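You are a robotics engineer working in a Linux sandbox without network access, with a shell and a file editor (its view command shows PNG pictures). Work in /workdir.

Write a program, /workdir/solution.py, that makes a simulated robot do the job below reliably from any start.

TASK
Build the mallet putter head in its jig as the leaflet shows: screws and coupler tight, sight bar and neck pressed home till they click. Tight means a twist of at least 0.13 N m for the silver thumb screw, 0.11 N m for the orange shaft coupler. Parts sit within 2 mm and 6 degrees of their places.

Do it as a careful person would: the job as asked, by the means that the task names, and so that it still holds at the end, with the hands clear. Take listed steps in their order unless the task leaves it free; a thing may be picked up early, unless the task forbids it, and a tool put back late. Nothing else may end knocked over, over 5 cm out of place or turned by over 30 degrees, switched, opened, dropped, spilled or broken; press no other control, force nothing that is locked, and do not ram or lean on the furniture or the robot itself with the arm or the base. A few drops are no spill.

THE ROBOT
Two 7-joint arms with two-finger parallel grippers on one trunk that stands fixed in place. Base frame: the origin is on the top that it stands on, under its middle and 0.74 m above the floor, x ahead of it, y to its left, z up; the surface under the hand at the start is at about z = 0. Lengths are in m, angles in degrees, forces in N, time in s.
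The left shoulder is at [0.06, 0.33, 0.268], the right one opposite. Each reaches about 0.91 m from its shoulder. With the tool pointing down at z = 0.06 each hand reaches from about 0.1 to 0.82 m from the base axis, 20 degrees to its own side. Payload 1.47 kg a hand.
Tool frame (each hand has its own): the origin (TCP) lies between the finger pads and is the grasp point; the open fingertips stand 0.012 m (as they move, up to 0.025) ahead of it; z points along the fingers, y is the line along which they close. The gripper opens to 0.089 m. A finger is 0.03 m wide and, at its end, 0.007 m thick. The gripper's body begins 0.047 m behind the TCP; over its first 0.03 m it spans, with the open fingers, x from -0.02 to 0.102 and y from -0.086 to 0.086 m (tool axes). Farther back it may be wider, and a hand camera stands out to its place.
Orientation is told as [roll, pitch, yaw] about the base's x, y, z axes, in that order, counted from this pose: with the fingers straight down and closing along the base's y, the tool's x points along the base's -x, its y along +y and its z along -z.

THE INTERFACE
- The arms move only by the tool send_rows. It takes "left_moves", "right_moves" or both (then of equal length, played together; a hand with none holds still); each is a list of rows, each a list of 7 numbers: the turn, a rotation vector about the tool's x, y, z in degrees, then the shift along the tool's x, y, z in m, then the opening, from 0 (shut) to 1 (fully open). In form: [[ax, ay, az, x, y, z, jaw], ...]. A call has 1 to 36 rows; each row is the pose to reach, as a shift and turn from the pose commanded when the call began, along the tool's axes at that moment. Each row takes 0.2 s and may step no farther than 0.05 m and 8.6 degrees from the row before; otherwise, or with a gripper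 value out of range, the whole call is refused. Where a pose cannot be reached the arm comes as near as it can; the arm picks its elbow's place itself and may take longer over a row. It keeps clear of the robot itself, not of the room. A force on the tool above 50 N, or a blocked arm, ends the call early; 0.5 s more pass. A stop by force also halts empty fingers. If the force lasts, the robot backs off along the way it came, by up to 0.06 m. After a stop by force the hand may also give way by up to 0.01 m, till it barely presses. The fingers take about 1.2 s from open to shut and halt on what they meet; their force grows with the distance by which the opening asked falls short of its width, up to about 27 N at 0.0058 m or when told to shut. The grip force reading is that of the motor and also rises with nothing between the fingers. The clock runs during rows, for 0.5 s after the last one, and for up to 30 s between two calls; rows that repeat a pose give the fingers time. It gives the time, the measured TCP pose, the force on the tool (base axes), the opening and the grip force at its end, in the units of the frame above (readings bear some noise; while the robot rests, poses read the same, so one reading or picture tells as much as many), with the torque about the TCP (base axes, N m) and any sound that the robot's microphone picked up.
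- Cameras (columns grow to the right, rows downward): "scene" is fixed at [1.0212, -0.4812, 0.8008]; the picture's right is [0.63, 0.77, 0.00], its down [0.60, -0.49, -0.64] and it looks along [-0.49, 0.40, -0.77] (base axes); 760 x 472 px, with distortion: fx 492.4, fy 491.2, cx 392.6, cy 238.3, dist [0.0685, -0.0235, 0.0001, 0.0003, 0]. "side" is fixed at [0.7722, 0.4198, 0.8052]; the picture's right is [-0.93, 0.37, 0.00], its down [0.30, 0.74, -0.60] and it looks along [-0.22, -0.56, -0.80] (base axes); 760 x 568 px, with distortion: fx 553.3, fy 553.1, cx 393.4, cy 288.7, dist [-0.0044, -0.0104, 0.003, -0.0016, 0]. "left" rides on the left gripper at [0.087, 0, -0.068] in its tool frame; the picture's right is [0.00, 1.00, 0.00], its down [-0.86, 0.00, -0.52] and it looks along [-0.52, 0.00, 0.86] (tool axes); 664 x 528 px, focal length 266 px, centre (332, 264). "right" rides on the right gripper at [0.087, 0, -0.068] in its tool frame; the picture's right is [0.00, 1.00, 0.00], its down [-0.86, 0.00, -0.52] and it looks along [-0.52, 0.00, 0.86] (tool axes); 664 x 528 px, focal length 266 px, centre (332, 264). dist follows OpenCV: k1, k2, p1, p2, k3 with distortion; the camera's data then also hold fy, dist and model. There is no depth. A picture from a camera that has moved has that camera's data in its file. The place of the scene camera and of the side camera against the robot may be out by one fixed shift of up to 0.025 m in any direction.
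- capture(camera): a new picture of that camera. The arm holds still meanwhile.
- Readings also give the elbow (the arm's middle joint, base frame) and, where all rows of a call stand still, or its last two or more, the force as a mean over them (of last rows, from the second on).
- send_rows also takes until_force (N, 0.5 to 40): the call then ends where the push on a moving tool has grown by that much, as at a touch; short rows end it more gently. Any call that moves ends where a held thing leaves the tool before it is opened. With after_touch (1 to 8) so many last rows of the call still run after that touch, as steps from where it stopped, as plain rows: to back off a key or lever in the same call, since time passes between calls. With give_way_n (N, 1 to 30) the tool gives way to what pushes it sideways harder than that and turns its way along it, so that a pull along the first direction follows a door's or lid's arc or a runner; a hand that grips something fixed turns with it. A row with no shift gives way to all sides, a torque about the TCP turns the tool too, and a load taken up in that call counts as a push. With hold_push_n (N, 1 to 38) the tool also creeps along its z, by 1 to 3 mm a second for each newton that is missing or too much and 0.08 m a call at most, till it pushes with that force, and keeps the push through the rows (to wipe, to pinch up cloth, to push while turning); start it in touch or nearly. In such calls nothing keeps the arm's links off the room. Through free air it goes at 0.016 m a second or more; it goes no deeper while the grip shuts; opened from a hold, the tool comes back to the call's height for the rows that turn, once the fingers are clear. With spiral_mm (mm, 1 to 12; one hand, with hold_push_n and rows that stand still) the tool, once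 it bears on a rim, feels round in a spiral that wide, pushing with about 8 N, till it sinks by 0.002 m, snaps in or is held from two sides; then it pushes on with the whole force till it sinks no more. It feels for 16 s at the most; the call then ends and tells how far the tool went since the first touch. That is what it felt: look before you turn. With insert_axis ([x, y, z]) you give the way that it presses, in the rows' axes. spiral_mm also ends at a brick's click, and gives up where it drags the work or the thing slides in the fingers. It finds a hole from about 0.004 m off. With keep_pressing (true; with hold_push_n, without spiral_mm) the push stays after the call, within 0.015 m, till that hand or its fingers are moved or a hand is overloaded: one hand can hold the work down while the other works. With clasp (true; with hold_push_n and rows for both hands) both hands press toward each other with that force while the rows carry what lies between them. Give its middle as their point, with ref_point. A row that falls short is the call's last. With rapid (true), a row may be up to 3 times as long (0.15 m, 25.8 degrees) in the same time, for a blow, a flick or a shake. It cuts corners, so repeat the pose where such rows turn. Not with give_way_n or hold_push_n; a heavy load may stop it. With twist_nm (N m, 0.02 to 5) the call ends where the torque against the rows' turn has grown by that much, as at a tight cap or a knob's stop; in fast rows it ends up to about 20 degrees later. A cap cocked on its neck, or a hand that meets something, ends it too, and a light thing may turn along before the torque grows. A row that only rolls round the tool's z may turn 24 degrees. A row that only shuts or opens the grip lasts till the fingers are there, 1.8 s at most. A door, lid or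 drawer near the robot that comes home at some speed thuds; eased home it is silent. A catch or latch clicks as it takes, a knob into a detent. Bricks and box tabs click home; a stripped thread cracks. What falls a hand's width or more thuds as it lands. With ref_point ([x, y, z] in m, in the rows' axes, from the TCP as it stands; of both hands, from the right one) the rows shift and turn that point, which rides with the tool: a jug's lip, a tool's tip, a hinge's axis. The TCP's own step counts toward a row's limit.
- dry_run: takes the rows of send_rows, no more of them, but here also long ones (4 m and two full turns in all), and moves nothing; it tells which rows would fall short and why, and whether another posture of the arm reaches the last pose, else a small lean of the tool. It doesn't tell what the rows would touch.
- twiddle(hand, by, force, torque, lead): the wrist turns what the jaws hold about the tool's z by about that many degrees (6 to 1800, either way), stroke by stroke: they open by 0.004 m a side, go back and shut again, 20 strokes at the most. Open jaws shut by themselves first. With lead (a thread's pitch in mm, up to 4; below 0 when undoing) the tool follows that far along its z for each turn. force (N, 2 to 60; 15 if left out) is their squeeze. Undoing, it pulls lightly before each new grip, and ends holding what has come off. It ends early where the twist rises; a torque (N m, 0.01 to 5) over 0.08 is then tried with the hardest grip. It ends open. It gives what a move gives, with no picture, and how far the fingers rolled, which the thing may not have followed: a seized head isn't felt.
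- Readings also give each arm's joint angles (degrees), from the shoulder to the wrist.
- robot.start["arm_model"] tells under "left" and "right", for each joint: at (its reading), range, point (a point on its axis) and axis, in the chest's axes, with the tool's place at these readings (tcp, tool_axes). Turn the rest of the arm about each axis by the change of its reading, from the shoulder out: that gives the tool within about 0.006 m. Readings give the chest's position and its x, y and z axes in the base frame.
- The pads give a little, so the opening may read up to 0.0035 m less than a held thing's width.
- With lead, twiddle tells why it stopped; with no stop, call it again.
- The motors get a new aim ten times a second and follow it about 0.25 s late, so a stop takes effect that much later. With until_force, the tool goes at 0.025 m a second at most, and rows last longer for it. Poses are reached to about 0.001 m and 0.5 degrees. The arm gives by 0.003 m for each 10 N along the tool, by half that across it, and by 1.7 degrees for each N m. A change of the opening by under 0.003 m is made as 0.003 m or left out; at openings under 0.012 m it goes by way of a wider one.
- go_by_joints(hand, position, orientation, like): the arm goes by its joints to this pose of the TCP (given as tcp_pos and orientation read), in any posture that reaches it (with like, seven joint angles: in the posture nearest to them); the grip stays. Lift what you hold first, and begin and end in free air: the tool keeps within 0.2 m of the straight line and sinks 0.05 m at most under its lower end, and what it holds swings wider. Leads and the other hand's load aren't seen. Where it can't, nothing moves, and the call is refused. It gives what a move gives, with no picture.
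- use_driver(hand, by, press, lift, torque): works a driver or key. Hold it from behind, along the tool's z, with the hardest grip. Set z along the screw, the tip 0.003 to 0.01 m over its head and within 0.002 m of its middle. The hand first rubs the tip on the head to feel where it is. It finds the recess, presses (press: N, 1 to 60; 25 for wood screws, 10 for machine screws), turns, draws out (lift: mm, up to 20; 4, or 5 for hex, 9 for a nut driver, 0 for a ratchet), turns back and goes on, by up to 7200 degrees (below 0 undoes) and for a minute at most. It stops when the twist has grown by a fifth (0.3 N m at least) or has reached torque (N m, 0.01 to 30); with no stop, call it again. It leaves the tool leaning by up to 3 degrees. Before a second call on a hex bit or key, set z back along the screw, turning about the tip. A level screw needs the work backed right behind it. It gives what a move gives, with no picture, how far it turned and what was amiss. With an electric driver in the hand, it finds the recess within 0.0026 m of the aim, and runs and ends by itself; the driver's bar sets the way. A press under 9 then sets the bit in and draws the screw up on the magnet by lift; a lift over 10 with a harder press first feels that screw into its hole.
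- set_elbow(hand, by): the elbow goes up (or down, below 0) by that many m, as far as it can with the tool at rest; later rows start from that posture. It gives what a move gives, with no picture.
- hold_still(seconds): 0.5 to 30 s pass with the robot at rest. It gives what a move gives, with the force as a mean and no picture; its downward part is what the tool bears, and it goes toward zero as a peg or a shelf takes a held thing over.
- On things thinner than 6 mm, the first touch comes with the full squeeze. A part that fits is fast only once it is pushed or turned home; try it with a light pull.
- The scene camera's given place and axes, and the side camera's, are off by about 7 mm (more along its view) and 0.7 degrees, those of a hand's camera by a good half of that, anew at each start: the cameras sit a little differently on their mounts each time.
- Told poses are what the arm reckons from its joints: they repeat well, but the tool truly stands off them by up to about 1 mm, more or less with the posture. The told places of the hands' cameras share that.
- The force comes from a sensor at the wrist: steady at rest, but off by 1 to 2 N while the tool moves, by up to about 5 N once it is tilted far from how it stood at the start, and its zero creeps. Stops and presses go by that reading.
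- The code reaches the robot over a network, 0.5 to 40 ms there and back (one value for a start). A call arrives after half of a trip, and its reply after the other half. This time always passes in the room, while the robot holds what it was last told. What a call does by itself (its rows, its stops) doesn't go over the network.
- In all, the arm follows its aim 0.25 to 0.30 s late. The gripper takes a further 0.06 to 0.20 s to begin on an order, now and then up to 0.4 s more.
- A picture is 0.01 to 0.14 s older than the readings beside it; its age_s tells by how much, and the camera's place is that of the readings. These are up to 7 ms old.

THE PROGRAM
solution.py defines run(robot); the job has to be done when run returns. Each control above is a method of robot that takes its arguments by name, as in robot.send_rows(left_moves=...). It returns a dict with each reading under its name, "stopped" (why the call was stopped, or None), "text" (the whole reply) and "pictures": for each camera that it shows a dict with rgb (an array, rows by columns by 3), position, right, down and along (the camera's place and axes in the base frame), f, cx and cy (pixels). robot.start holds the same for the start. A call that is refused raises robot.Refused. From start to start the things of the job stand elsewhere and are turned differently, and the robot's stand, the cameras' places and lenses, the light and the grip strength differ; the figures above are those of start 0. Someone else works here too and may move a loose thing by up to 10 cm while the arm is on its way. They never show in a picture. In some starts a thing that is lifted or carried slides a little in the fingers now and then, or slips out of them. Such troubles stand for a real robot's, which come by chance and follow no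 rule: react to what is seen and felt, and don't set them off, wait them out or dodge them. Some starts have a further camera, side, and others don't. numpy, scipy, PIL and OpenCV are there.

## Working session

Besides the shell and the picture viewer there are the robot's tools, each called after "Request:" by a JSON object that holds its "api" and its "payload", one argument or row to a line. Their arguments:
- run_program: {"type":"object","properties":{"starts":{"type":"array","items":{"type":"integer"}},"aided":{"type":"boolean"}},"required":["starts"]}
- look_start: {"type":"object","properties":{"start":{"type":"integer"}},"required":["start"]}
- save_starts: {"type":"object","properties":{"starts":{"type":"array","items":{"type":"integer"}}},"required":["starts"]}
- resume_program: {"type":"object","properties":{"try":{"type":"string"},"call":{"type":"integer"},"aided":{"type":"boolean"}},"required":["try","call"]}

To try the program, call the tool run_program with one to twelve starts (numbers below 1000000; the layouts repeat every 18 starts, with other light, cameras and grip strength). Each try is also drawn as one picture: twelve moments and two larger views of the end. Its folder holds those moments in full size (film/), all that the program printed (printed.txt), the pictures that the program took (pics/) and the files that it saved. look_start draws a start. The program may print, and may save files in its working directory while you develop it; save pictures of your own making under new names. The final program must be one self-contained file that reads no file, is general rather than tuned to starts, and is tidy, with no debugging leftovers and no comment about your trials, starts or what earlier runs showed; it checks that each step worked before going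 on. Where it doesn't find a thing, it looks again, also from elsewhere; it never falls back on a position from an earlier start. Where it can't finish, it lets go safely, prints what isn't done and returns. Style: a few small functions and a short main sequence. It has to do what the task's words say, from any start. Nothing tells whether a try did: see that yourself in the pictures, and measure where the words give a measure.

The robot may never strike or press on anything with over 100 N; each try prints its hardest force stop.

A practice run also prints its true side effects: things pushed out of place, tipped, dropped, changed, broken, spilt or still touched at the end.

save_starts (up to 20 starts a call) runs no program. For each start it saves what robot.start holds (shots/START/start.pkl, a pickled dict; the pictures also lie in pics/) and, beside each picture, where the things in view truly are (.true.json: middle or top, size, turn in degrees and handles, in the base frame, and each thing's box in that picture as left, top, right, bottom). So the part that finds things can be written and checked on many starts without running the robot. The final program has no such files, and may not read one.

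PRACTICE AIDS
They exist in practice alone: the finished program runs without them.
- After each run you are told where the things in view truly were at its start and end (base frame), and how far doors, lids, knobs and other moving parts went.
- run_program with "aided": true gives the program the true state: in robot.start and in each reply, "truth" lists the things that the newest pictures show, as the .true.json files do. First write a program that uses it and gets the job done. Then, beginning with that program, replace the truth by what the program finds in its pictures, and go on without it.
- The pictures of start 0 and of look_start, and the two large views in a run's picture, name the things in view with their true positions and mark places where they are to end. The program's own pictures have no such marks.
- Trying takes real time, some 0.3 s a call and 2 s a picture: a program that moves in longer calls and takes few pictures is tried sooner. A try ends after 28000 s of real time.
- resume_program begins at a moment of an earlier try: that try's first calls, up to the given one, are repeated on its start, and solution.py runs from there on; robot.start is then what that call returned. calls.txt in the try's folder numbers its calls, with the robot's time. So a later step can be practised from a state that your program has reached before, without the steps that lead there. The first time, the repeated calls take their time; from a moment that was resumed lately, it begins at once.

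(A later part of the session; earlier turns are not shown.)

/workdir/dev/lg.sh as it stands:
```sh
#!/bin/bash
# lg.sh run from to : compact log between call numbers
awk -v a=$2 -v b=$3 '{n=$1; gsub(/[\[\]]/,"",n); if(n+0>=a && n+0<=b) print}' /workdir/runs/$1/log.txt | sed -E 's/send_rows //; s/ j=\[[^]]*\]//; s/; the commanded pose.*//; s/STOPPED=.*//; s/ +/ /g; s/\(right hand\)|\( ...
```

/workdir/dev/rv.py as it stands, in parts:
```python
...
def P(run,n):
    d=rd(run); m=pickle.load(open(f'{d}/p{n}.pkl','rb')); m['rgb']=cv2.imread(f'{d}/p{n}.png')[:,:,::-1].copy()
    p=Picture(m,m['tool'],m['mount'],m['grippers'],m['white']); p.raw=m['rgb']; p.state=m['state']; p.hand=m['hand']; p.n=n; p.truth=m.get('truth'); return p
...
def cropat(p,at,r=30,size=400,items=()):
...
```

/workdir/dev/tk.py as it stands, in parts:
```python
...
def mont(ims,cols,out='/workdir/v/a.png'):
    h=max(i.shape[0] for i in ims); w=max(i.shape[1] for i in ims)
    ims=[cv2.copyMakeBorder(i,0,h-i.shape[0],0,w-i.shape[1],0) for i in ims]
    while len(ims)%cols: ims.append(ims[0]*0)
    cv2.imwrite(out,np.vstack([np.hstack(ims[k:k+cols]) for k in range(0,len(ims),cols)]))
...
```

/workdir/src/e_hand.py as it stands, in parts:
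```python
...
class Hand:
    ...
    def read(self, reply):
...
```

Request:
{"api": "run_program", "payload": {
  "starts": [22,25,34,35,28,32,20,26,31,12],
  "aided": true
}}

```text
start 22: the program ran to its end; ended at 364 s after 219 calls; force stops 0; side effects: none; picture: runs/014_start22/film.png
truly, at the start (base frame, m): gold putter weight middle [0.435, -0.18, 0.008], turned -66.0 degrees; gold putter weight middle [0.631, -0.148, 0.017], turned -93.0 degrees; blue putter weight middle [0.648, -0.181, 0.008], turned 67.0 degrees; blue putter weight middle [0.6, -0.246, 0.017], turned 163.0 degrees; white face insert middle [0.613, -0.081, 0.017], turned 88.0 degrees; red damper strip middle [0.518, -0.246, 0.017], turned -139.0 degrees; green crown plate middle [0.501, 0.0, 0.021], turned -100.0 degrees; black ferrule middle [0.585, 0.379, 0.018], turned 70.0 degrees; silver thumb screw middle [0.566, 0.238, 0.007], turned -124.0 degrees; silver thumb screw middle [0.574, 0.498, 0.007], turned -66.0 degrees; white sight bar middle [0.608, 0.344, 0.015], turned 80.0 degrees; gray putter neck middle [0.537, 0.361, 0.05], turned 80.0 degrees; orange shaft coupler middle [0.524, 0.326, 0.019], turned 25.0 degrees; putter leaflet middle [0.247, 0.101, 0.133], turned 87.0 degrees; putter weight board middle [0.555, -0.124, 0.008], turned 88.0 degrees; mallet head middle [0.527, 0.14, 0.023], turned 90.0 degrees
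truly, at the end (base frame, m): gold putter weight middle [0.435, -0.18, 0.008], turned -66.0 degrees; gold putter weight middle [0.631, -0.148, 0.017], turned -93.0 degrees; blue putter weight middle [0.648, -0.181, 0.008], turned 67.0 degrees; blue putter weight middle [0.6, -0.246, 0.017], turned 163.0 degrees; white face insert middle [0.566, 0.141, 0.023], turned 90.0 degrees; red damper strip middle [0.518, -0.246, 0.017], turned -139.0 degrees; green crown plate middle [0.501, 0.0, 0.021], turned -100.0 degrees; black ferrule middle [0.585, 0.379, 0.018], turned 70.0 degrees; silver thumb screw middle [0.566, 0.238, 0.007], turned -124.0 degrees; silver thumb screw middle [0.574, 0.498, 0.007], turned -66.0 degrees; white sight bar middle [0.608, 0.344, 0.015], turned 80.0 degrees; gray putter neck middle [0.537, 0.361, 0.05], turned 80.0 degrees; orange shaft coupler middle [0.524, 0.326, 0.019], turned 25.0 degrees; mallet head middle [0.527, 0.141, 0.023], turned 90.0 degrees; putter jig middle [0.53, 0.14, 0.01], turned 90.0 degrees; putter neck board middle [0.57, 0.356, 0.012], turned 80.0 degrees
[64] t=105.1 the face insert is no longer where it was
[87] t=143.4 the face insert is no longer where it was
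[110] t=185.2 the face insert is no longer where it was
[203] t=329.4 the face insert does not go down
[211] t=343.9 there is no room to take hold of the face insert
[219] t=363.8 there is no room to take hold of the face insert
dev limit

start 25: the program ran to its end; ended at 1297 s after 594 calls; force stops 0; side effects: none; picture: runs/014_start25/film.png
truly, at the start (base frame, m): gold putter weight middle [0.626, -0.185, 0.017], turned 38.0 degrees; gold putter weight middle [0.455, -0.23, 0.008], turned 59.0 degrees; blue putter weight middle [0.53, -0.251, 0.017], turned 139.0 degrees; blue putter weight middle [0.629, -0.084, 0.017], turned -20.0 degrees; white face insert middle [0.645, -0.025, 0.015], turned -159.0 degrees; red damper strip middle [0.647, -0.254, 0.014], turned -19.0 degrees; green crown plate middle [0.458, -0.027, 0.017], turned -162.0 degrees; black ferrule middle [0.462, 0.354, 0.007], turned 82.0 degrees; silver thumb screw middle [0.585, 0.451, 0.019], turned -59.0 degrees; silver thumb screw middle [0.478, 0.425, 0.019], turned 34.0 degrees; white sight bar middle [0.586, 0.39, 0.015], turned -30.0 degrees; gray putter neck middle [0.518, 0.364, 0.05], turned 90.0 degrees; orange shaft coupler middle [0.509, 0.257, 0.014], turned -61.0 degrees; putter leaflet middle [0.258, 0.196, 0.133], turned 92.0 degrees; putter weight board middle [0.55, -0.12, 0.008], turned 90.0 degrees; mallet head middle [0.527, 0.14, 0.023], turned 90.0 degrees
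truly, at the end (base frame, m): gold putter weight middle [0.542, 0.18, 0.023], turned 39.0 degrees; gold putter weight middle [0.541, 0.1, 0.023], turned 44.0 degrees; blue putter weight middle [0.499, 0.157, 0.023], turned -179.0 degrees; blue putter weight middle [0.498, 0.124, 0.023], turned -64.0 degrees; white face insert middle [0.566, 0.14, 0.023], turned 89.0 degrees; red damper strip middle [0.556, 0.14, 0.023], turned 89.0 degrees; green crown plate middle [0.527, 0.14, 0.038], turned 89.0 degrees; black ferrule middle [0.573, 0.182, 0.078], turned 12.0 degrees; silver thumb screw middle [0.516, 0.105, 0.039], turned 114.0 degrees; silver thumb screw middle [0.517, 0.175, 0.039], turned 143.0 degrees; white sight bar middle [0.524, 0.141, 0.041], turned -91.0 degrees; gray putter neck middle [0.568, 0.182, 0.058], turned 90.0 degrees; orange shaft coupler middle [0.574, 0.182, 0.104], turned 122.0 degrees; putter weight board middle [0.55, -0.12, 0.008], turned 90.0 degrees; putter neck board middle [0.55, 0.364, 0.012], turned 90.0 degrees; putter leaflet middle [0.258, 0.196, 0.133], turned 92.0 degrees
[98] t=144.2 the damper slipped out of the fingers
[423] t=919.8 the neck slipped out of the fingers

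start 34: the program ran to its end; ended at 1381 s after 610 calls; force stops 0; side effects: none; picture: runs/014_start34/film.png
truly, at the start (base frame, m): gold putter weight middle [0.463, -0.359, 0.017], turned -129.0 degrees; gold putter weight middle [0.472, -0.278, 0.017], turned 109.0 degrees; blue putter weight middle [0.59, -0.366, 0.017], turned -31.0 degrees; blue putter weight middle [0.493, -0.237, 0.017], turned 142.0 degrees; white face insert middle [0.574, -0.173, 0.017], turned 119.0 degrees; red damper strip middle [0.547, -0.394, 0.017], turned 121.0 degrees; green crown plate middle [0.454, -0.139, 0.016], turned 159.0 degrees; black ferrule middle [0.545, 0.297, 0.018], turned 29.0 degrees; silver thumb screw middle [0.618, 0.294, 0.019], turned 114.0 degrees; silver thumb screw middle [0.506, 0.123, 0.019], turned -159.0 degrees; white sight bar middle [0.584, 0.098, 0.009], turned 42.0 degrees; gray putter neck middle [0.517, 0.211, 0.05], turned 96.0 degrees; orange shaft coupler middle [0.503, 0.319, 0.013], turned 26.0 degrees; putter leaflet middle [0.252, -0.029, 0.133], turned 85.0 degrees; mallet head middle [0.527, -0.01, 0.023], turned 90.0 degrees; putter jig middle [0.53, -0.01, 0.01], turned 90.0 degrees
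truly, at the end (base frame, m): gold putter weight middle [0.541, -0.05, 0.023], turned -137.0 degrees; gold putter weight middle [0.542, 0.03, 0.023], turned 117.0 degrees; blue putter weight middle [0.498, -0.027, 0.023], turned -72.0 degrees; blue putter weight middle [0.499, 0.007, 0.023], turned 106.0 degrees; white face insert middle [0.566, -0.01, 0.023], turned 89.0 degrees; red damper strip middle [0.556, -0.01, 0.023], turned 89.0 degrees; green crown plate middle [0.527, -0.01, 0.038], turned 90.0 degrees; black ferrule middle [0.573, 0.032, 0.078], turned 23.0 degrees; silver thumb screw middle [0.516, -0.045, 0.039], turned 137.0 degrees; silver thumb screw middle [0.517, 0.025, 0.039], turned 134.0 degrees; white sight bar middle [0.524, -0.01, 0.041], turned 90.0 degrees; gray putter neck middle [0.568, 0.033, 0.058], turned 90.0 degrees; orange shaft coupler middle [0.573, 0.033, 0.104], turned -104.0 degrees; putter weight board middle [0.545, -0.263, 0.008], turned 91.0 degrees; putter neck board middle [0.55, 0.214, 0.012], turned 96.0 degrees
[436] t=990.5 the sight bar did not go in
[447] t=1020.5 the sight bar did not go in
[458] t=1050.7 the sight bar did not go in

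start 35: the program ran to its end; ended at 1385 s after 646 calls; force stops 0; side effects: none; picture: runs/014_start35/film.png
truly, at the start (base frame, m): gold putter weight middle [0.418, -0.224, 0.017], turned 65.0 degrees; gold putter weight middle [0.618, -0.336, 0.008], turned -101.0 degrees; blue putter weight middle [0.594, -0.146, 0.008], turned -80.0 degrees; blue putter weight middle [0.525, -0.373, 0.008], turned 180.0 degrees; white face insert middle [0.595, -0.229, 0.004], turned 91.0 degrees; red damper strip middle [0.408, -0.361, 0.008], turned -95.0 degrees; green crown plate middle [0.467, -0.122, 0.022], turned -136.0 degrees; black ferrule middle [0.42, 0.175, 0.009], turned -59.0 degrees; silver thumb screw middle [0.578, 0.2, 0.019], turned 142.0 degrees; silver thumb screw middle [0.497, 0.203, 0.019], turned 148.0 degrees; white sight bar middle [0.57, 0.298, 0.015], turned 60.0 degrees; gray putter neck middle [0.476, 0.247, 0.05], turned 93.0 degrees; orange shaft coupler middle [0.548, 0.342, 0.018], turned -154.0 degrees; putter leaflet middle [0.199, 0.002, 0.133], turned 90.0 degrees; mallet head middle [0.477, 0.04, 0.023], turned 90.0 degrees; putter jig middle [0.48, 0.04, 0.01], turned 90.0 degrees
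truly, at the end (base frame, m): gold putter weight middle [0.492, 0.08, 0.023], turned 61.0 degrees; gold putter weight middle [0.491, 0.0, 0.023], turned -107.0 degrees; blue putter weight middle [0.448, 0.024, 0.023], turned -82.0 degrees; blue putter weight middle [0.449, 0.057, 0.023], turned 17.0 degrees; white face insert middle [0.516, 0.04, 0.023], turned 89.0 degrees; red damper strip middle [0.506, 0.04, 0.023], turned -91.0 degrees; green crown plate middle [0.477, 0.04, 0.038], turned 88.0 degrees; black ferrule middle [0.523, 0.082, 0.078], turned -64.0 degrees; silver thumb screw middle [0.466, 0.005, 0.039], turned 143.0 degrees; silver thumb screw middle [0.467, 0.075, 0.039], turned 147.0 degrees; white sight bar middle [0.473, 0.04, 0.041], turned 88.0 degrees; gray putter neck middle [0.518, 0.083, 0.058], turned 90.0 degrees; orange shaft coupler middle [0.523, 0.083, 0.104], turned 30.0 degrees; putter weight board middle [0.5, -0.22, 0.008], turned 90.0 degrees; putter neck board middle [0.509, 0.249, 0.012], turned 92.0 degrees
[133] t=208.5 the damper is not in its seat
[182] t=279.2 the damper does not go down
[569] t=1174.3 the coupler slipped out of the fingers

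start 28: the program ran to its end; ended at 1151 s after 523 calls; force stops 0; side effects: none; picture: runs/014_start28/film.png
truly, at the start (base frame, m): gold putter weight middle [0.649, -0.406, 0.008], turned 112.0 degrees; gold putter weight middle [0.527, -0.463, 0.017], turned -137.0 degrees; blue putter weight middle [0.464, -0.351, 0.017], turned 98.0 degrees; blue putter weight middle [0.59, -0.454, 0.017], turned -76.0 degrees; white face insert middle [0.56, -0.29, 0.017], turned -75.0 degrees; red damper strip middle [0.641, -0.233, 0.008], turned -88.0 degrees; green crown plate middle [0.462, -0.257, 0.019], turned -39.0 degrees; black ferrule middle [0.485, 0.07, 0.018], turned -41.0 degrees; silver thumb screw middle [0.589, 0.252, 0.019], turned -16.0 degrees; silver thumb screw middle [0.577, 0.215, 0.019], turned -126.0 degrees; white sight bar middle [0.448, 0.202, 0.006], turned 173.0 degrees; gray putter neck middle [0.517, 0.165, 0.05], turned 90.0 degrees; orange shaft coupler middle [0.64, 0.224, 0.009], turned 8.0 degrees; putter leaflet middle [0.239, -0.116, 0.133], turned 90.0 degrees; mallet head middle [0.527, -0.06, 0.023], turned 90.0 degrees; putter jig middle [0.53, -0.06, 0.01], turned 90.0 degrees
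truly, at the end (base frame, m): gold putter weight middle [0.542, -0.1, 0.023], turned 115.0 degrees; gold putter weight middle [0.541, -0.019, 0.023], turned -134.0 degrees; blue putter weight middle [0.498, -0.077, 0.023], turned 53.0 degrees; blue putter weight middle [0.498, -0.043, 0.023], turned -36.0 degrees; white face insert middle [0.566, -0.06, 0.023], turned 90.0 degrees; red damper strip middle [0.556, -0.059, 0.023], turned -90.0 degrees; green crown plate middle [0.527, -0.059, 0.038], turned 90.0 degrees; black ferrule middle [0.573, -0.017, 0.078], turned -41.0 degrees; silver thumb screw middle [0.516, -0.094, 0.039], turned -33.0 degrees; silver thumb screw middle [0.517, -0.024, 0.039], turned 146.0 degrees; white sight bar middle [0.524, -0.059, 0.041], turned -90.0 degrees; gray putter neck middle [0.567, -0.016, 0.058], turned 90.0 degrees; orange shaft coupler middle [0.573, -0.016, 0.104], turned 18.0 degrees; putter weight board middle [0.538, -0.331, 0.008], turned 86.0 degrees; putter neck board middle [0.55, 0.165, 0.012], turned 90.0 degrees

start 32: the program ran to its end; ended at 505 s after 341 calls; force stops 0; side effects: none; picture: runs/014_start32/film.png
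truly, at the start (base frame, m): gold putter weight middle [0.576, -0.382, 0.017], turned 136.0 degrees; gold putter weight middle [0.478, -0.358, 0.017], turned 101.0 degrees; blue putter weight middle [0.448, -0.391, 0.008], turned -94.0 degrees; blue putter weight middle [0.557, -0.283, 0.017], turned 88.0 degrees; white face insert middle [0.526, -0.406, 0.016], turned 119.0 degrees; red damper strip middle [0.606, -0.315, 0.017], turned 88.0 degrees; green crown plate middle [0.553, -0.18, 0.022], turned 176.0 degrees; black ferrule middle [0.555, 0.144, 0.018], turned -118.0 degrees; silver thumb screw middle [0.65, 0.348, 0.007], turned -147.0 degrees; silver thumb screw middle [0.601, 0.112, 0.019], turned -175.0 degrees; white sight bar middle [0.626, 0.167, 0.015], turned -94.0 degrees; gray putter neck middle [0.52, 0.206, 0.05], turned 89.0 degrees; orange shaft coupler middle [0.588, 0.233, 0.019], turned -89.0 degrees; putter leaflet middle [0.296, 0.094, 0.133], turned 101.0 degrees; mallet head middle [0.527, -0.01, 0.023], turned 90.0 degrees; putter weight board middle [0.552, -0.268, 0.008], turned 88.0 degrees
truly, at the end (base frame, m): gold putter weight middle [0.576, -0.382, 0.017], turned 136.0 degrees; gold putter weight middle [0.478, -0.358, 0.017], turned 101.0 degrees; blue putter weight middle [0.5, -0.027, 0.023], turned -126.0 degrees; blue putter weight middle [0.557, -0.283, 0.017], turned 88.0 degrees; white face insert middle [0.567, -0.009, 0.023], turned 91.0 degrees; red damper strip middle [0.556, -0.009, 0.023], turned -89.0 degrees; green crown plate middle [0.553, -0.18, 0.022], turned 176.0 degrees; black ferrule middle [0.555, 0.144, 0.018], turned -118.0 degrees; silver thumb screw middle [0.65, 0.348, 0.007], turned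 -147.0 degrees; silver thumb screw middle [0.601, 0.112, 0.019], turned -175.0 degrees; white sight bar middle [0.626, 0.167, 0.015], turned -94.0 degrees; gray putter neck middle [0.52, 0.206, 0.05], turned 89.0 degrees; orange shaft coupler middle [0.588, 0.233, 0.019], turned -89.0 degrees; putter weight board middle [0.552, -0.268, 0.008], turned 88.0 degrees; putter neck board middle [0.554, 0.205, 0.012], turned 89.0 degrees; putter leaflet middle [0.296, 0.094, 0.133], turned 101.0 degrees
[340] t=496.8 the blue weight cannot be found
Stopped, as the blue weight cannot be found. Not done: blue weight, gold weight, gold weight, crown, thumb screw, thumb screw, sight bar, neck, ferrule, coupler

start 20: the program ran to its end; ended at 1309 s after 566 calls; force stops 0; side effects: none; picture: runs/014_start20/film.png
truly, at the start (base frame, m): gold putter weight middle [0.562, -0.299, 0.017], turned 64.0 degrees; gold putter weight middle [0.502, -0.293, 0.017], turned 154.0 degrees; blue putter weight middle [0.459, -0.317, 0.008], turned -101.0 degrees; blue putter weight middle [0.618, -0.291, 0.017], turned -23.0 degrees; white face insert middle [0.585, -0.099, 0.017], turned -102.0 degrees; red damper strip middle [0.48, -0.029, 0.008], turned 2.0 degrees; green crown plate middle [0.513, -0.113, 0.023], turned 92.0 degrees; black ferrule middle [0.483, 0.217, 0.018], turned 7.0 degrees; silver thumb screw middle [0.535, 0.358, 0.019], turned -41.0 degrees; silver thumb screw middle [0.503, 0.191, 0.01], turned 56.0 degrees; white sight bar middle [0.498, 0.408, 0.015], turned 70.0 degrees; gray putter neck middle [0.52, 0.311, 0.05], turned 89.0 degrees; orange shaft coupler middle [0.497, 0.364, 0.019], turned -99.0 degrees; putter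 leaflet middle [0.241, 0.073, 0.133], turned 91.0 degrees; mallet head middle [0.527, 0.09, 0.023], turned 90.0 degrees; putter jig middle [0.53, 0.09, 0.01], turned 90.0 degrees
truly, at the end (base frame, m): gold putter weight middle [0.542, 0.13, 0.023], turned 63.0 degrees; gold putter weight middle [0.541, 0.05, 0.023], turned 151.0 degrees; blue putter weight middle [0.499, 0.108, 0.023], turned -86.0 degrees; blue putter weight middle [0.498, 0.073, 0.023], turned -73.0 degrees; white face insert middle [0.566, 0.09, 0.023], turned 89.0 degrees; red damper strip middle [0.556, 0.09, 0.023], turned 89.0 degrees; green crown plate middle [0.527, 0.09, 0.038], turned 89.0 degrees; black ferrule middle [0.573, 0.132, 0.078], turned -1.0 degrees; silver thumb screw middle [0.517, 0.126, 0.039], turned -27.0 degrees; silver thumb screw middle [0.516, 0.056, 0.039], turned -150.0 degrees; white sight bar middle [0.524, 0.09, 0.041], turned 89.0 degrees; gray putter neck middle [0.568, 0.133, 0.058], turned 89.0 degrees; orange shaft coupler middle [0.573, 0.133, 0.104], turned -13.0 degrees; putter weight board middle [0.547, -0.179, 0.008], turned 92.0 degrees; putter neck board middle [0.554, 0.31, 0.012], turned 89.0 degrees
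[270] t=358.2 the fingers missed the thumb screw

start 26: the program ran to its end; ended at 1263 s after 655 calls; force stops 0; side effects: none; picture: runs/014_start26/film.png
truly, at the start (base frame, m): gold putter weight middle [0.621, -0.323, 0.017], turned 29.0 degrees; gold putter weight middle [0.467, -0.308, 0.017], turned -138.0 degrees; blue putter weight middle [0.56, -0.135, 0.017], turned 158.0 degrees; blue putter weight middle [0.526, -0.326, 0.017], turned -23.0 degrees; white face insert middle [0.569, -0.182, 0.017], turned -45.0 degrees; red damper strip middle [0.585, -0.351, 0.017], turned -94.0 degrees; green crown plate middle [0.457, -0.155, 0.017], turned 16.0 degrees; black ferrule middle [0.488, 0.202, 0.018], turned 138.0 degrees; silver thumb screw middle [0.644, 0.268, 0.007], turned -55.0 degrees; silver thumb screw middle [0.479, 0.422, 0.007], turned 54.0 degrees; white sight bar middle [0.614, 0.178, 0.015], turned -59.0 degrees; gray putter neck middle [0.517, 0.265, 0.05], turned 90.0 degrees; orange shaft coupler middle [0.475, 0.295, 0.019], turned 103.0 degrees; putter weight board middle [0.549, -0.222, 0.008], turned 91.0 degrees; putter neck board middle [0.55, 0.265, 0.012], turned 90.0 degrees; putter leaflet middle [0.26, 0.154, 0.133], turned 79.0 degrees
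truly, at the end (base frame, m): gold putter weight middle [0.541, 0.0, 0.023], turned 33.0 degrees; gold putter weight middle [0.542, 0.08, 0.023], turned -141.0 degrees; blue putter weight middle [0.499, 0.023, 0.023], turned 125.0 degrees; blue putter weight middle [0.499, 0.057, 0.023], turned 18.0 degrees; white face insert middle [0.566, 0.04, 0.023], turned 89.0 degrees; red damper strip middle [0.556, 0.04, 0.023], turned 89.0 degrees; green crown plate middle [0.527, 0.041, 0.038], turned 89.0 degrees; black ferrule middle [0.488, 0.203, 0.018], turned 138.0 degrees; silver thumb screw middle [0.516, 0.006, 0.039], turned -173.0 degrees; silver thumb screw middle [0.517, 0.076, 0.039], turned -86.0 degrees; white sight bar middle [0.524, 0.041, 0.041], turned -91.0 degrees; gray putter neck middle [0.436, 0.504, 0.012], turned 70.0 degrees; orange shaft coupler middle [0.475, 0.3, 0.018], turned 66.0 degrees; putter neck board middle [0.549, 0.268, 0.012], turned 90.0 degrees; putter weight board middle [0.549, -0.222, 0.008], turned 91.0 degrees; putter leaflet middle [0.26, 0.154, 0.133], turned 79.0 degrees
[358] t=674.1 the thumb screw slipped out of the fingers
[398] t=728.4 the thumb screw slipped out of the fingers
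[488] t=1021.9 the sight bar slipped out of the fingers
[555] t=1118.0 the neck slipped out of the fingers
[582] t=1160.3 the neck slipped out of the fingers
[655] t=1262.6 the neck cannot be turned upright
dev limit

start 31: the program ran to its end; ended at 1535 s after 741 calls; force stops 0; side effects: none; picture: runs/014_start31/film.png
truly, at the start (base frame, m): gold putter weight middle [0.46, -0.312, 0.008], turned -29.0 degrees; gold putter weight middle [0.554, -0.18, 0.017], turned -52.0 degrees; blue putter weight middle [0.482, -0.259, 0.017], turned -79.0 degrees; blue putter weight middle [0.634, -0.171, 0.008], turned -35.0 degrees; white face insert middle [0.573, -0.121, 0.017], turned 90.0 degrees; red damper strip middle [0.563, -0.278, 0.017], turned -31.0 degrees; green crown plate middle [0.485, -0.099, 0.023], turned 90.0 degrees; black ferrule middle [0.594, 0.213, 0.018], turned -145.0 degrees; silver thumb screw middle [0.541, 0.19, 0.007], turned -126.0 degrees; silver thumb screw middle [0.65, 0.203, 0.007], turned -16.0 degrees; white sight bar middle [0.566, 0.366, 0.015], turned 13.0 degrees; gray putter neck middle [0.526, 0.313, 0.05], turned 86.0 degrees; orange shaft coupler middle [0.502, 0.27, 0.018], turned 88.0 degrees; putter leaflet middle [0.26, -0.025, 0.133], turned 98.0 degrees; mallet head middle [0.527, 0.09, 0.023], turned 90.0 degrees; putter jig middle [0.53, 0.09, 0.01], turned 90.0 degrees
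truly, at the end (base frame, m): gold putter weight middle [0.541, 0.05, 0.023], turned -118.0 degrees; gold putter weight middle [0.542, 0.13, 0.023], turned -45.0 degrees; blue putter weight middle [0.499, 0.108, 0.023], turned -36.0 degrees; blue putter weight middle [0.498, 0.074, 0.023], turned -85.0 degrees; white face insert middle [0.566, 0.09, 0.023], turned 89.0 degrees; red damper strip middle [0.556, 0.09, 0.023], turned 89.0 degrees; green crown plate middle [0.527, 0.09, 0.038], turned 89.0 degrees; black ferrule middle [0.573, 0.132, 0.078], turned 158.0 degrees; silver thumb screw middle [0.516, 0.055, 0.039], turned 70.0 degrees; silver thumb screw middle [0.517, 0.125, 0.039], turned -99.0 degrees; white sight bar middle [0.524, 0.09, 0.041], turned 89.0 degrees; gray putter neck middle [0.568, 0.133, 0.058], turned 89.0 degrees; orange shaft coupler middle [0.573, 0.132, 0.104], turned 32.0 degrees; putter weight board middle [0.516, -0.166, 0.008], turned 90.0 degrees; putter neck board middle [0.559, 0.311, 0.012], turned 86.0 degrees; putter leaflet middle [0.26, -0.025, 0.133], turned 98.0 degrees
[281] t=381.7 the gold weight is no longer where it was
[377] t=509.2 the thumb screw slipped out of the fingers
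[418] t=570.2 the thumb screw slipped out of the fingers
[664] t=1312.0 the coupler slipped out of the fingers

start 12: the program ran to its end; ended at 1527 s after 626 calls; force stops 0; side effects: none; picture: runs/014_start12/film.png
truly, at the start (base frame, m): gold putter weight middle [0.653, -0.185, 0.008], turned 89.0 degrees; gold putter weight middle [0.584, -0.272, 0.017], turned -137.0 degrees; blue putter weight middle [0.454, -0.203, 0.008], turned 88.0 degrees; blue putter weight middle [0.583, -0.308, 0.017], turned -168.0 degrees; white face insert middle [0.606, -0.183, 0.017], turned 88.0 degrees; red damper strip middle [0.467, -0.375, 0.003], turned -175.0 degrees; green crown plate middle [0.507, -0.103, 0.021], turned -148.0 degrees; black ferrule middle [0.645, 0.237, 0.007], turned 91.0 degrees; silver thumb screw middle [0.507, 0.321, 0.019], turned 139.0 degrees; silver thumb screw middle [0.487, 0.206, 0.019], turned -123.0 degrees; white sight bar middle [0.623, 0.307, 0.015], turned 177.0 degrees; gray putter neck middle [0.517, 0.265, 0.05], turned 90.0 degrees; orange shaft coupler middle [0.484, 0.142, 0.009], turned -79.0 degrees; putter weight board middle [0.548, -0.226, 0.008], turned 88.0 degrees; putter leaflet middle [0.243, 0.059, 0.133], turned 79.0 degrees; mallet head middle [0.527, 0.04, 0.023], turned 90.0 degrees
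truly, at the end (base frame, m): gold putter weight middle [0.541, 0.0, 0.023], turned 43.0 degrees; gold putter weight middle [0.542, 0.08, 0.023], turned -136.0 degrees; blue putter weight middle [0.499, 0.058, 0.023], turned -163.0 degrees; blue putter weight middle [0.498, 0.024, 0.023], turned 141.0 degrees; white face insert middle [0.566, 0.04, 0.023], turned 89.0 degrees; red damper strip middle [0.556, 0.04, 0.023], turned 89.0 degrees; green crown plate middle [0.527, 0.04, 0.038], turned 88.0 degrees; black ferrule middle [0.573, 0.083, 0.078], turned 64.0 degrees; silver thumb screw middle [0.517, 0.076, 0.039], turned -41.0 degrees; silver thumb screw middle [0.516, 0.006, 0.039], turned 125.0 degrees; white sight bar middle [0.524, 0.04, 0.041], turned 88.0 degrees; gray putter neck middle [0.568, 0.083, 0.058], turned 90.0 degrees; orange shaft coupler middle [0.573, 0.083, 0.104], turned -109.0 degrees; putter weight board middle [0.548, -0.226, 0.008], turned 88.0 degrees; putter neck board middle [0.55, 0.265, 0.012], turned 90.0 degrees
[399] t=759.5 the thumb screw slipped out of the fingers
```

```bash
cd /workdir; cp -r src /tmp/src_014; for s in 22 25 34 35 28 32 20 26 31 12; do tail -n1 runs/014_start$s/log.txt; done; dev/lg.sh 014_start22 0 220 200 | grep -v '^ *[0-9]* t=' 
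```

```text
[219] END ['face insert', 'damper', 'blue weight', 'blue weight', 'gold weight', 'gold weight', 'crown', 'thumb screw', 'thumb screw', 'sight bar', 'neck', 'ferrule', 'coupler'] real 686 rss 310
[594] END [] real 2775 rss 294
[610] END [] real 2974 rss 295
[646] END [] real 2858 rss 296
[523] END [] real 2448 rss 293
[341] END ['blue weight', 'gold weight', 'gold weight', 'crown', 'thumb screw', 'thumb screw', 'sight bar', 'neck', 'ferrule', 'coupler'] real 980 rss 303
[566] END [] real 2770 rss 295
[655] END ['neck', 'ferrule', 'coupler'] real 2540 rss 296
[741] END [] real 2998 rss 302
[626] END [] real 2993 rss 294
[8] find jig 1.35 [530.5 141.8 2.3] tilt 0.7 yaw -0.1
[16] calibrated [-0.3 0.4 0. ] [0.32, 0.0, -0.23] [530.5 141.3 0.2] tilt 0.0 yaw 0.2
[30] find weight board 1.62 [ 556.2 -123. 0.7] tilt 0.3 yaw -2.0
[30] find crown 1.63 [499.5 1.2 15. ] tilt 3.4 yaw 170.2
[30] find damper 1.71 [ 519.3 -246.2 9.7] tilt 1.2 yaw 131.8
[30] find blue weight 1.65 [ 600.4 -246. 10.1] tilt 3.0 yaw -25.2
[30] find blue weight 1.55 [ 648.6 -179.8 1.3] tilt 2.8 yaw -174.0
[30] find gold weight 1.58 [ 632.1 -147.6 9.9] tilt 2.9 yaw -50.0
[30] find gold weight 1.54 [ 436.7 -180.1 0.9] tilt 2.1 yaw 49.8
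[30] find face insert 1.18 [613. -79.6 10.1] tilt 1.7 yaw -1.8
[35] find jig 1.39 [531. 140.9 -0.1] tilt 0.2 yaw -0.3
[43] calibrated [-0.5 -0.4 0.1] [-0.2, 0.09, -0.38] [530. 140.1 0. ] tilt 0.0 yaw 0.1
[57] find neck board 1.47 [569.7 355.7 -0.2] tilt 0.2 yaw -9.8
[57] find neck 1.35 [529.9 362.9 10.8] tilt 0.2 yaw -8.5
[57] find ferrule 1.34 [584.9 378.6 9.7] tilt 0.9 yaw -111.9
[57] find coupler 1.50 [508.2 320.8 18.4] tilt 89.9 yaw 94.3
[57] find sight bar 1.04 [608.1 344.4 9.7] tilt 0.3 yaw -9.7
[57] find thumb screw 1.51 [563.1 502.1 1.5] tilt 63.8 yaw -21.4
[57] find thumb screw 1.48 [573. 227.9 1.6] tilt 65.5 yaw 124.6
[58] CHECKPOINT setup t 98.0 real 226 cpu 41
[58] grip face insert left 0.4 w8+8 tilt0 at[ 1.5 0. 33.6] final=True -> None
[64] locate face insert 0.58 [613.2 -77.5 12.1] tilt 12.2 yaw 180.0 moved [-2.2 0.6 1.8]
[64] FAILED Failed('the face insert is no longer where it was')
[66] CHECKPOINT recovered t 111.3 real 246 cpu 42
[80] find face insert 1.24 [612.8 -80.1 10.9] tilt 1.4 yaw -1.7
[81] grip face insert left 0.4 w8+8 tilt0 at[ 1.5 0. 33.6] final=True -> None
[87] locate face insert 0.72 [613.8 -74.6 11.1] tilt 4.6 yaw 179.6 moved [-1.8 5.1 0.1]
[87] FAILED Failed('the face insert is no longer where it was')
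[89] CHECKPOINT recovered t 149.6 real 313 cpu 54
[103] find face insert 1.26 [613.1 -79.8 10.3] tilt 1.6 yaw -1.5
[104] grip face insert left 0.4 w8+8 tilt0 at[ 1.5 0. 33.6] final=True -> None
[110] locate face insert 0.61 [612. -81. 8.2] tilt 2.2 yaw -2.2 moved [-1.1 -1. -2. ]
[110] FAILED Failed('the face insert is no longer where it was')
[112] CHECKPOINT recovered t 191.3 real 384 cpu 66
[126] find face insert 0.81 [591.1 84.2 31.1] tilt 82.3 yaw -107.3
[140] find face insert 0.78 [575.4 82.5 33.7] tilt 97.7 yaw -108.6
[155] find face insert 0.88 [724.9 21.8 7.5] tilt 15.0 yaw 21.4
[170] find face insert 1.12 [615.8 -78.1 18.5] tilt 18.4 yaw -9.6
[170] grip face insert right 1.6 w8+8 tilt6 at[ 1.5 2.2 33.5] final=True -> None
[176] locate face insert 1.18 [611.9 -80. 10.4] tilt 1.7 yaw -1.9 moved [-4.2 0.8 -7.6]
[176] way up [612.1 -79.9 10.4] tilt 0.0 yaw -1.9
[176] grip face insert right 0.4 w8+8 tilt0 at[ 1.5 0. 33.6] final=True -> None
[180] CHECKPOINT picked face insert t 300.1 real 568 cpu 109
[180] CHECKPOINT fetched face insert t 300.1 real 568 cpu 109
[186] refine in line_up share 0.54 n=3277 moved [0.6 0.6 1.9] [ 0.1 0. -0. ] [530.6 140.7 1.9] tilt 0.1 yaw 0.0
[186] in_fingers face insert 0.47 slid [ 0. -0.1 -0.4] [ 0. -0.2 0.2]
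[187] tool [566.7 140.5 48.3] short 9
[196] check face insert 1.42 [-0.1 0.2 1.9] [ 0. -1.6 0.2] home False
[203] FAILED Failed('the face insert does not go down')
[205] CHECKPOINT recovered t 334.3 real 627 cpu 109
[205] grip face insert left inf None -> None
[211] locate face insert 1.61 [564.5 141. 15. ] tilt 0.5 yaw 0.5 moved [-0.4 0.1 -1.9]
[211] way up [564.5 141. 15. ] tilt 0.0 yaw 0.5
[211] grip face insert left inf None -> None
[211] FAILED Failed('there is no room to take hold of the face insert')
[213] CHECKPOINT recovered t 353.5 real 662 cpu 118
[213] grip face insert left inf None -> None
[219] locate face insert 1.55 [563.6 141.2 15.3] tilt 3.3 yaw 0.4 moved [-0.4 0.2 0.2]
[219] way up [563.6 141.2 15.3] tilt 3.3 yaw 0.4
[219] grip face insert left inf None -> None
[219] FAILED Failed('there is no room to take hold of the face insert')
[219] END by limit
[219] END ['face insert', 'damper', 'blue weight', 'blue weight', 'gold weight', 'gold weight', 'crown', 'thumb screw', 'thumb screw', 'sight bar', 'neck', 'ferrule', 'coupler'] real 686 rss 310
```

```bash
cd /workdir; cat dev/rv.py; cat dev/tk.py | head -60; dev/lg.sh 014_start22 176 204 220
```

```text
# run viewer helpers
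exec(open('/workdir/dev/tk.py').read())
import os
TH=make_things()
def rd(run): return glob.glob(f'/workdir/runs/{run:03d}_*')[0] if isinstance(run,int) else '/workdir/runs/'+run
def P(run,n):
    d=rd(run); m=pickle.load(open(f'{d}/p{n}.pkl','rb')); m['rgb']=cv2.imread(f'{d}/p{n}.png')[:,:,::-1].copy()
    p=Picture(m,m['tool'],m['mount'],m['grippers'],m['white']); p.raw=m['rgb']; p.state=m['state']; p.hand=m['hand']; p.n=n; p.truth=m.get('truth'); return p
def world(st):
    for t,T in zip(TH,st['T']): t.T=T
    return TH
def cropat(p,at,r=30,size=400,items=()):
    c=moved(inv(p.camera),np.array(at,float)); u=p.pixels(c); R=r*p.f/c[2]; s=size/(2*R)
    A=np.array([[s,0,size/2-s*u[0]],[0,s,size/2-s*u[1]]])
    im=cv2.warpAffine(p.raw[:,:,::-1],A,(size,size),flags=cv2.INTER_CUBIC)
    for it in items:
        idx,px,n=p.outline(it[0],inv(p.camera)@it[1],it[2] if len(it)>2 else ())
        for q in px@A[:,:2].T+A[:,2]: cv2.circle(im,tuple(np.int32(np.round(q*16))),14,(255,0,255),-1,cv2.LINE_AA,4)
    cv2.putText(im,str(p.n),(3,14),0,.5,(0,255,255),1)
    return im
def show(T): return 'None' if T is None else f"{T[:3,3]} tilt {angle(T[:3,2],(0,0,1)):.1f} yaw {np.degrees(np.arctan2(T[1,0],T[0,0])):.1f}"
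import re
def picsof(r): return sorted(int(os.path.basename(f)[1:-4]) for f in glob.glob(f'{rd(r)}/p[0-9]*.pkl'))
def marks(r,pat): return [int(n) for n in re.findall(r'\[(\d+)\] '+pat,open(f'{rd(r)}/log.txt').read())]
def before(r,n,c=3): return [P(r,m) for m in [m for m in picsof(r) if m<=n][-c:]]
# dev toolkit: loads src/*.py into one namespace
import glob,pickle,sys
from scipy.spatial import cKDTree
for _f in sorted(glob.glob('/workdir/src/[a-y]_*.py')): exec(compile(open(_f).read(),_f,'exec'))
def rpyT(o,p): 
    T=np.eye(4); T[:3,:3]=Rotation.from_euler('xyz',o,degrees=True).as_matrix(); T=T@DOWN; T[:3,3]=np.array(p)*1e3; return T
M0=placed(spin(y=-31.15)@spin(z=90),(87,0,-68))
def camT(c):
    C=np.eye(4); U,_,Vt=np.linalg.svd(np.c_[c['right'],c['down'],c['along']]); C[:3,:3]=U@Vt; C[:3,3]=np.array(c['position'])*1e3; return C
def loadp(f,mode='tool'):
    r=pickle.load(open(f,'rb')); h=list(r['pictures'])[0]; c=r['pictures'][h]
    C=camT(c); tool=C@inv(M0); told=tool
    if 'state' in r:
        s=r['state']; told=rpyT(s[h+'_orientation'],s[h+'_tcp_pos'])
        if mode=='tool': tool=told
    g=[(tool,gripper_boxes(88.7))] if 'gripper_boxes' in globals() else []
    p=Picture(c,tool,M0.copy(),g); p.raw=c['rgb']; p.told=told; p.toldcam=C; p.state=r.get('state'); p.name=f; return p
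def draw(p,items,scale=3,crop=None,pad=25):
    img=cv2.resize(p.raw[:,:,::-1],None,fx=scale,fy=scale,interpolation=cv2.INTER_CUBIC); allp=[]
    for it in items:
        shape,T=it[:2]
        idx,px,n=p.outline(shape,inv(p.camera)@T,it[2] if len(it)>2 else ()); allp.append(px)
        for u in (px+.5)*scale-.5: cv2.circle(img,tuple(np.int32(np.round(u*16))),12,(255,0,255),-1,cv2.LINE_AA,4)
    if crop:
        c=(p.pixels(moved(inv(p.camera)@items[0][1],items[0][0].centre))*scale).astype(int); r=int(crop*scale)
        img=cv2.getRectSubPix(img,(2*r,2*r),(float(c[0]),float(c[1])))
    return img
def ortho(p,T,x0,x1,y0,y1,s):
    X,Y=np.meshgrid(np.arange(x0,x1,s),np.arange(y0,y1,s),indexing='ij'); P=moved(T,np.dstack([X,Y,X*0]))
    uv=p.pixels(moved(inv(p.camera),P)).astype(np.float32)
    im=cv2.remap(p.raw[:,:,::-1].copy(),uv[...,0],uv[...,1],cv2.INTER_CUBIC).astype(np.float32)
    im[~p.covers(P.reshape(-1,3)).reshape(X.shape)]=np.nan
    return im
def gridimg(im,x0,y0,s,g=5):
    im=np.ascontiguousarray(np.nan_to_num(im).clip(0,255).astype(np.uint8)); ov=im.copy()
    for x in np.arange(np.ceil(x0/g)*g,x0+im.shape[0]*s,g):
        r=int(round((x-x0)/s)); ov[min(r,im.shape[0]-1)]=(0,0,255); cv2.putText(im,f'{x:g}',(0,r),0,.4,(0,160,0),1)
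    for y in np.arange(np.ceil(y0/g)*g,y0+im.shape[1]*s,g):
        c=int(round((y-y0)/s)); ov[:,min(c,im.shape[1]-1)]=(0,0,255); cv2.putText(im,f'{y:g}',(c,12),0,.4,(0,160,0),1)
    return cv2.addWeighted(im,.75,ov,.25,0)
def mont(ims,cols,out='/workdir/v/a.png'):
    h=max(i.shape[0] for i in ims); w=max(i.shape[1] for i in ims)
    ims=[cv2.copyMakeBorder(i,0,h-i.shape[0],0,w-i.shape[1],0) for i in ims]
    while len(ims)%cols: ims.append(ims[0]*0)
    cv2.imwrite(out,np.vstack([np.hstack(ims[k:k+cols]) for k in range(0,len(ims),cols)]))
np.set_printoptions(precision=2,suppress=True,linewidth=160)
def fitdims(build,dims,views,spread=(3,3,3,2,2,2),reaches=(5,4,3,2,1.5,1.5,1.5),groups=None,dspread=1.5,others=None):
    """views: list of (picture, T). groups: pose index per view (shared correction). Returns dims, poses."""
    names=list(dims); d0=np.array([dims[n] for n in names],float); d=d0.copy()
    groups=list(range(len(views))) if groups is None else groups; G=max(groups)+1
    X=np.zeros((G,6)); spread=np.array(spread,float)
    for reach in reaches:
        S=build(**dict(zip(names,d))); key=lambda s:np.c_[s.points,5*s.along,3*s.face1,3*s.face2]
        D=[]
        for k in range(len(d)):
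            S2=build(**dict(zip(names,d+np.eye(len(d))[k]*.1))); dist,j=cKDTree(key(S2)).query(key(S)); e=S2.points[j]-S.points
            e-=S.along*(e*S.along).sum(1,keepdims=True); e[norm(e,axis=1)>.25]=0; e[norm(e,axis=1)<.02]=0; D.append(e/.1)
        Js,ms,ws=[],[],[]
        for n,((p,T),g) in enumerate(zip(views,groups)):
            f=lambda x:inv(p.camera)@T@pose(x[:3],x[3:]); A=f(X[g])
[176] locate face insert 1.18 [611.9 -80. 10.4] tilt 1.7 yaw -1.9 moved [-4.2 0.8 -7.6]
[176] way up [612.1 -79.9 10.4] tilt 0.0 yaw -1.9
[176] grip face insert right 0.4 w8+8 tilt0 at[ 1.5 0. 33.6] final=True -> None
 177 t=295.4 r p=[613.5 -79.3 69.7] o=[ -0.1 0. -91.9] F=[ 0. 0.8 -0.2] M=[-0.13, 0.0, 0.0] w=26.4/1.9 
 178 t=297.2 r {'until_force': 5} p=[613.9 -80.2 43.5] o=[ -0.1 0. -92. ] F=[ 0.2 0.9 -0.2] M=[-0.15, 0.02, 0.0] w=15.6/0.1 
 179 t=298.7 r p=[613.9 -80.2 43.6] o=[ -0.1 0. -92. ] F=[ 0. 0.8 -0.1] M=[-0.13, 0.01, -0.01] w=8.0/28.1 
 180 t=300.1 r p=[613.3 -80.3 63.6] o=[ -0.1 0. -92. ] F=[ 0.2 0.7 -0.4] M=[-0.12, 0.03, 0.0] w=8.0/27.4 
[180] CHECKPOINT picked face insert t 300.1 real 568 cpu 109
[180] CHECKPOINT fetched face insert t 300.1 real 568 cpu 109
 181 t=302.2 r p=[606.4 79.7 79.7] o=[ 0.2 0. -90. ] F=[ 0.2 0.9 -0.6] M=[-0.14, 0.02, -0.01] w=8.0/27.6 
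 183 t=303.5 r p=[525.6 79.2 79.5] o=[ 0.2 0. -90. ] F=[ 0.2 0.9 -0.6] M=[-0.14, 0.03, 0.0] w=8.0/28.2 
 185 t=304.7 r p=[566.7 139.8 79.8] o=[ 0.2 0. -90. ] F=[-0.1 0.7 -0.7] M=[-0.12, -0.01, 0.0] w=8.0/28.0 
[186] refine in line_up share 0.54 n=3277 moved [0.6 0.6 1.9] [ 0.1 0. -0. ] [530.6 140.7 1.9] tilt 0.1 yaw 0.0
[186] in_fingers face insert 0.47 slid [ 0. -0.1 -0.4] [ 0. -0.2 0.2]
 187 t=306.4 r p=[567. 139.9 68.4] o=[ 0.2 0.1 -90.1] F=[ 0.1 0.7 -0.4] M=[-0.11, 0.01, 0.0] w=8.0/27.6 
[187] tool [566.7 140.5 48.3] short 9
 188 t=307.6 r {'until_force': 4} p=[567. 141.2 58. ] o=[ 0.2 0.1 -90. ] F=[0.2 0.7 1.6] M=[-0.12, 0.0, 0.0] w=8.0/27.6 
 189 t=308.8 r p=[567.3 139.9 57.8] o=[ -0.3 0.1 -90.1] F=[0.9 0.7 1.7] M=[-0.15, 0.0, 0.0] w=15.6/0.1 
 190 t=310.1 r p=[566.4 140.1 98. ] o=[ 0. 0. -89.9] F=[ 0.2 0.6 -0.3] M=[-0.1, 0.03, 0.0] w=16.0/0.1 
 191 t=311.4 r p=[610.3 111.2 77.5] o=[ -0.2 0.1 -89.9] F=[0.1 1. 0.1] M=[-0.16, 0.01, 0.0] w=88.8/0.1 
 193 t=312.9 r p=[520.7 110.3 77.5] o=[ -0.2 0. -89.9] F=[ 0.2 0.9 -0.3] M=[-0.14, 0.02, 0.0] w=88.8/0.0 
 195 t=314.3 r p=[565.4 151.7 77.8] o=[ 0.1 0.2 -89.8] F=[ 0.2 0.7 -0.5] M=[-0.11, 0.02, 0.0] w=88.8/0.2 
[196] check face insert 1.42 [-0.1 0.2 1.9] [ 0. -1.6 0.2] home False
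 197 t=318.1 r p=[567.2 140.3 65.9] o=[ 0.1 0.1 180. ] F=[ 0.3 0.7 -0.4] M=[-0.12, 0.04, 0.0] w=0.0/22.5 
 198 t=319.4 r {'until_force': 4} p=[566.9 141.1 57.5] o=[ 0.2 0. -180. ] F=[ 0.2 0.7 -0.3] M=[-0.12, 0.03, 0.0] w=0.0/22.4 stopped in row 2 : FORCE
 199 t=321.5 r {'hold_push_n': 10} p=[567.4 141.5 57.4] o=[ -0.1 0.1 -179.9] F=[-2.4 -1.7 10.1] M=[-0.16, 0.17, 0.05] w=0.0/22.0 
 200 t=323.7 r {'hold_push_n': 22} p=[567.4 141.5 57.3] o=[ -0.1 0. -179.9] F=[-8. -7.5 21.9] M=[-0.3, 0.41, 0.06] w=0.0/22.1 
 201 t=325.9 r {'hold_push_n': 30} p=[567.4 141.5 57.3] o=[ -0.1 -0.1 -179.9] F=[-12.1 -11.7 30.6] M=[-0.4, 0.56, 0.08] w=0.0/22.2 
 202 t=328.0 r {'hold_push_n': 38} p=[567.5 141.5 57.2] o=[ -0.1 -0.2 -179.8] F=[-15.3 -15.2 38.2] M=[-0.5, 0.72, 0.15] w=0.0/22.2 
 203 t=329.4 r p=[566.3 141.2 70.1] o=[ 0.1 0.1 -180. ] F=[ 0.1 0.9 -0.4] M=[-0.15, 0.02, 0.0] w=0.0/22.4 
[203] FAILED Failed('the face insert does not go down')
 204 t=330.9 r p=[566.7 140.9 115.3] o=[ 0.1 0.1 -180. ] F=[ 0.2 0.9 -0.5] M=[-0.15, 0.03, 0.0] w=0.0/23.0 
```

```bash
cd /workdir; cat > /tmp/a.py <<'E'
exec(open('/workdir/dev/rv.py').read())
R='014_start22'
ims=[]
for n in (60,62,64,172,174,176):
    p=P(R,n); ims.append(cropat(p,(613,-80,17),45,400)); print(n,p.white)
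for n in (186,192,194,196,207,209):
    p=P(R,n); ims.append(cropat(p,(565,140,30),45,400))
mont(ims,3)
E
timeout 100 python3 /tmp/a.py
```

```text
60 [226. 219. 206.]
62 [226. 219. 206.]
64 [226. 219. 206.]
172 [188. 178. 167.]
174 [188. 178. 167.]
176 [188. 178. 167.]
```

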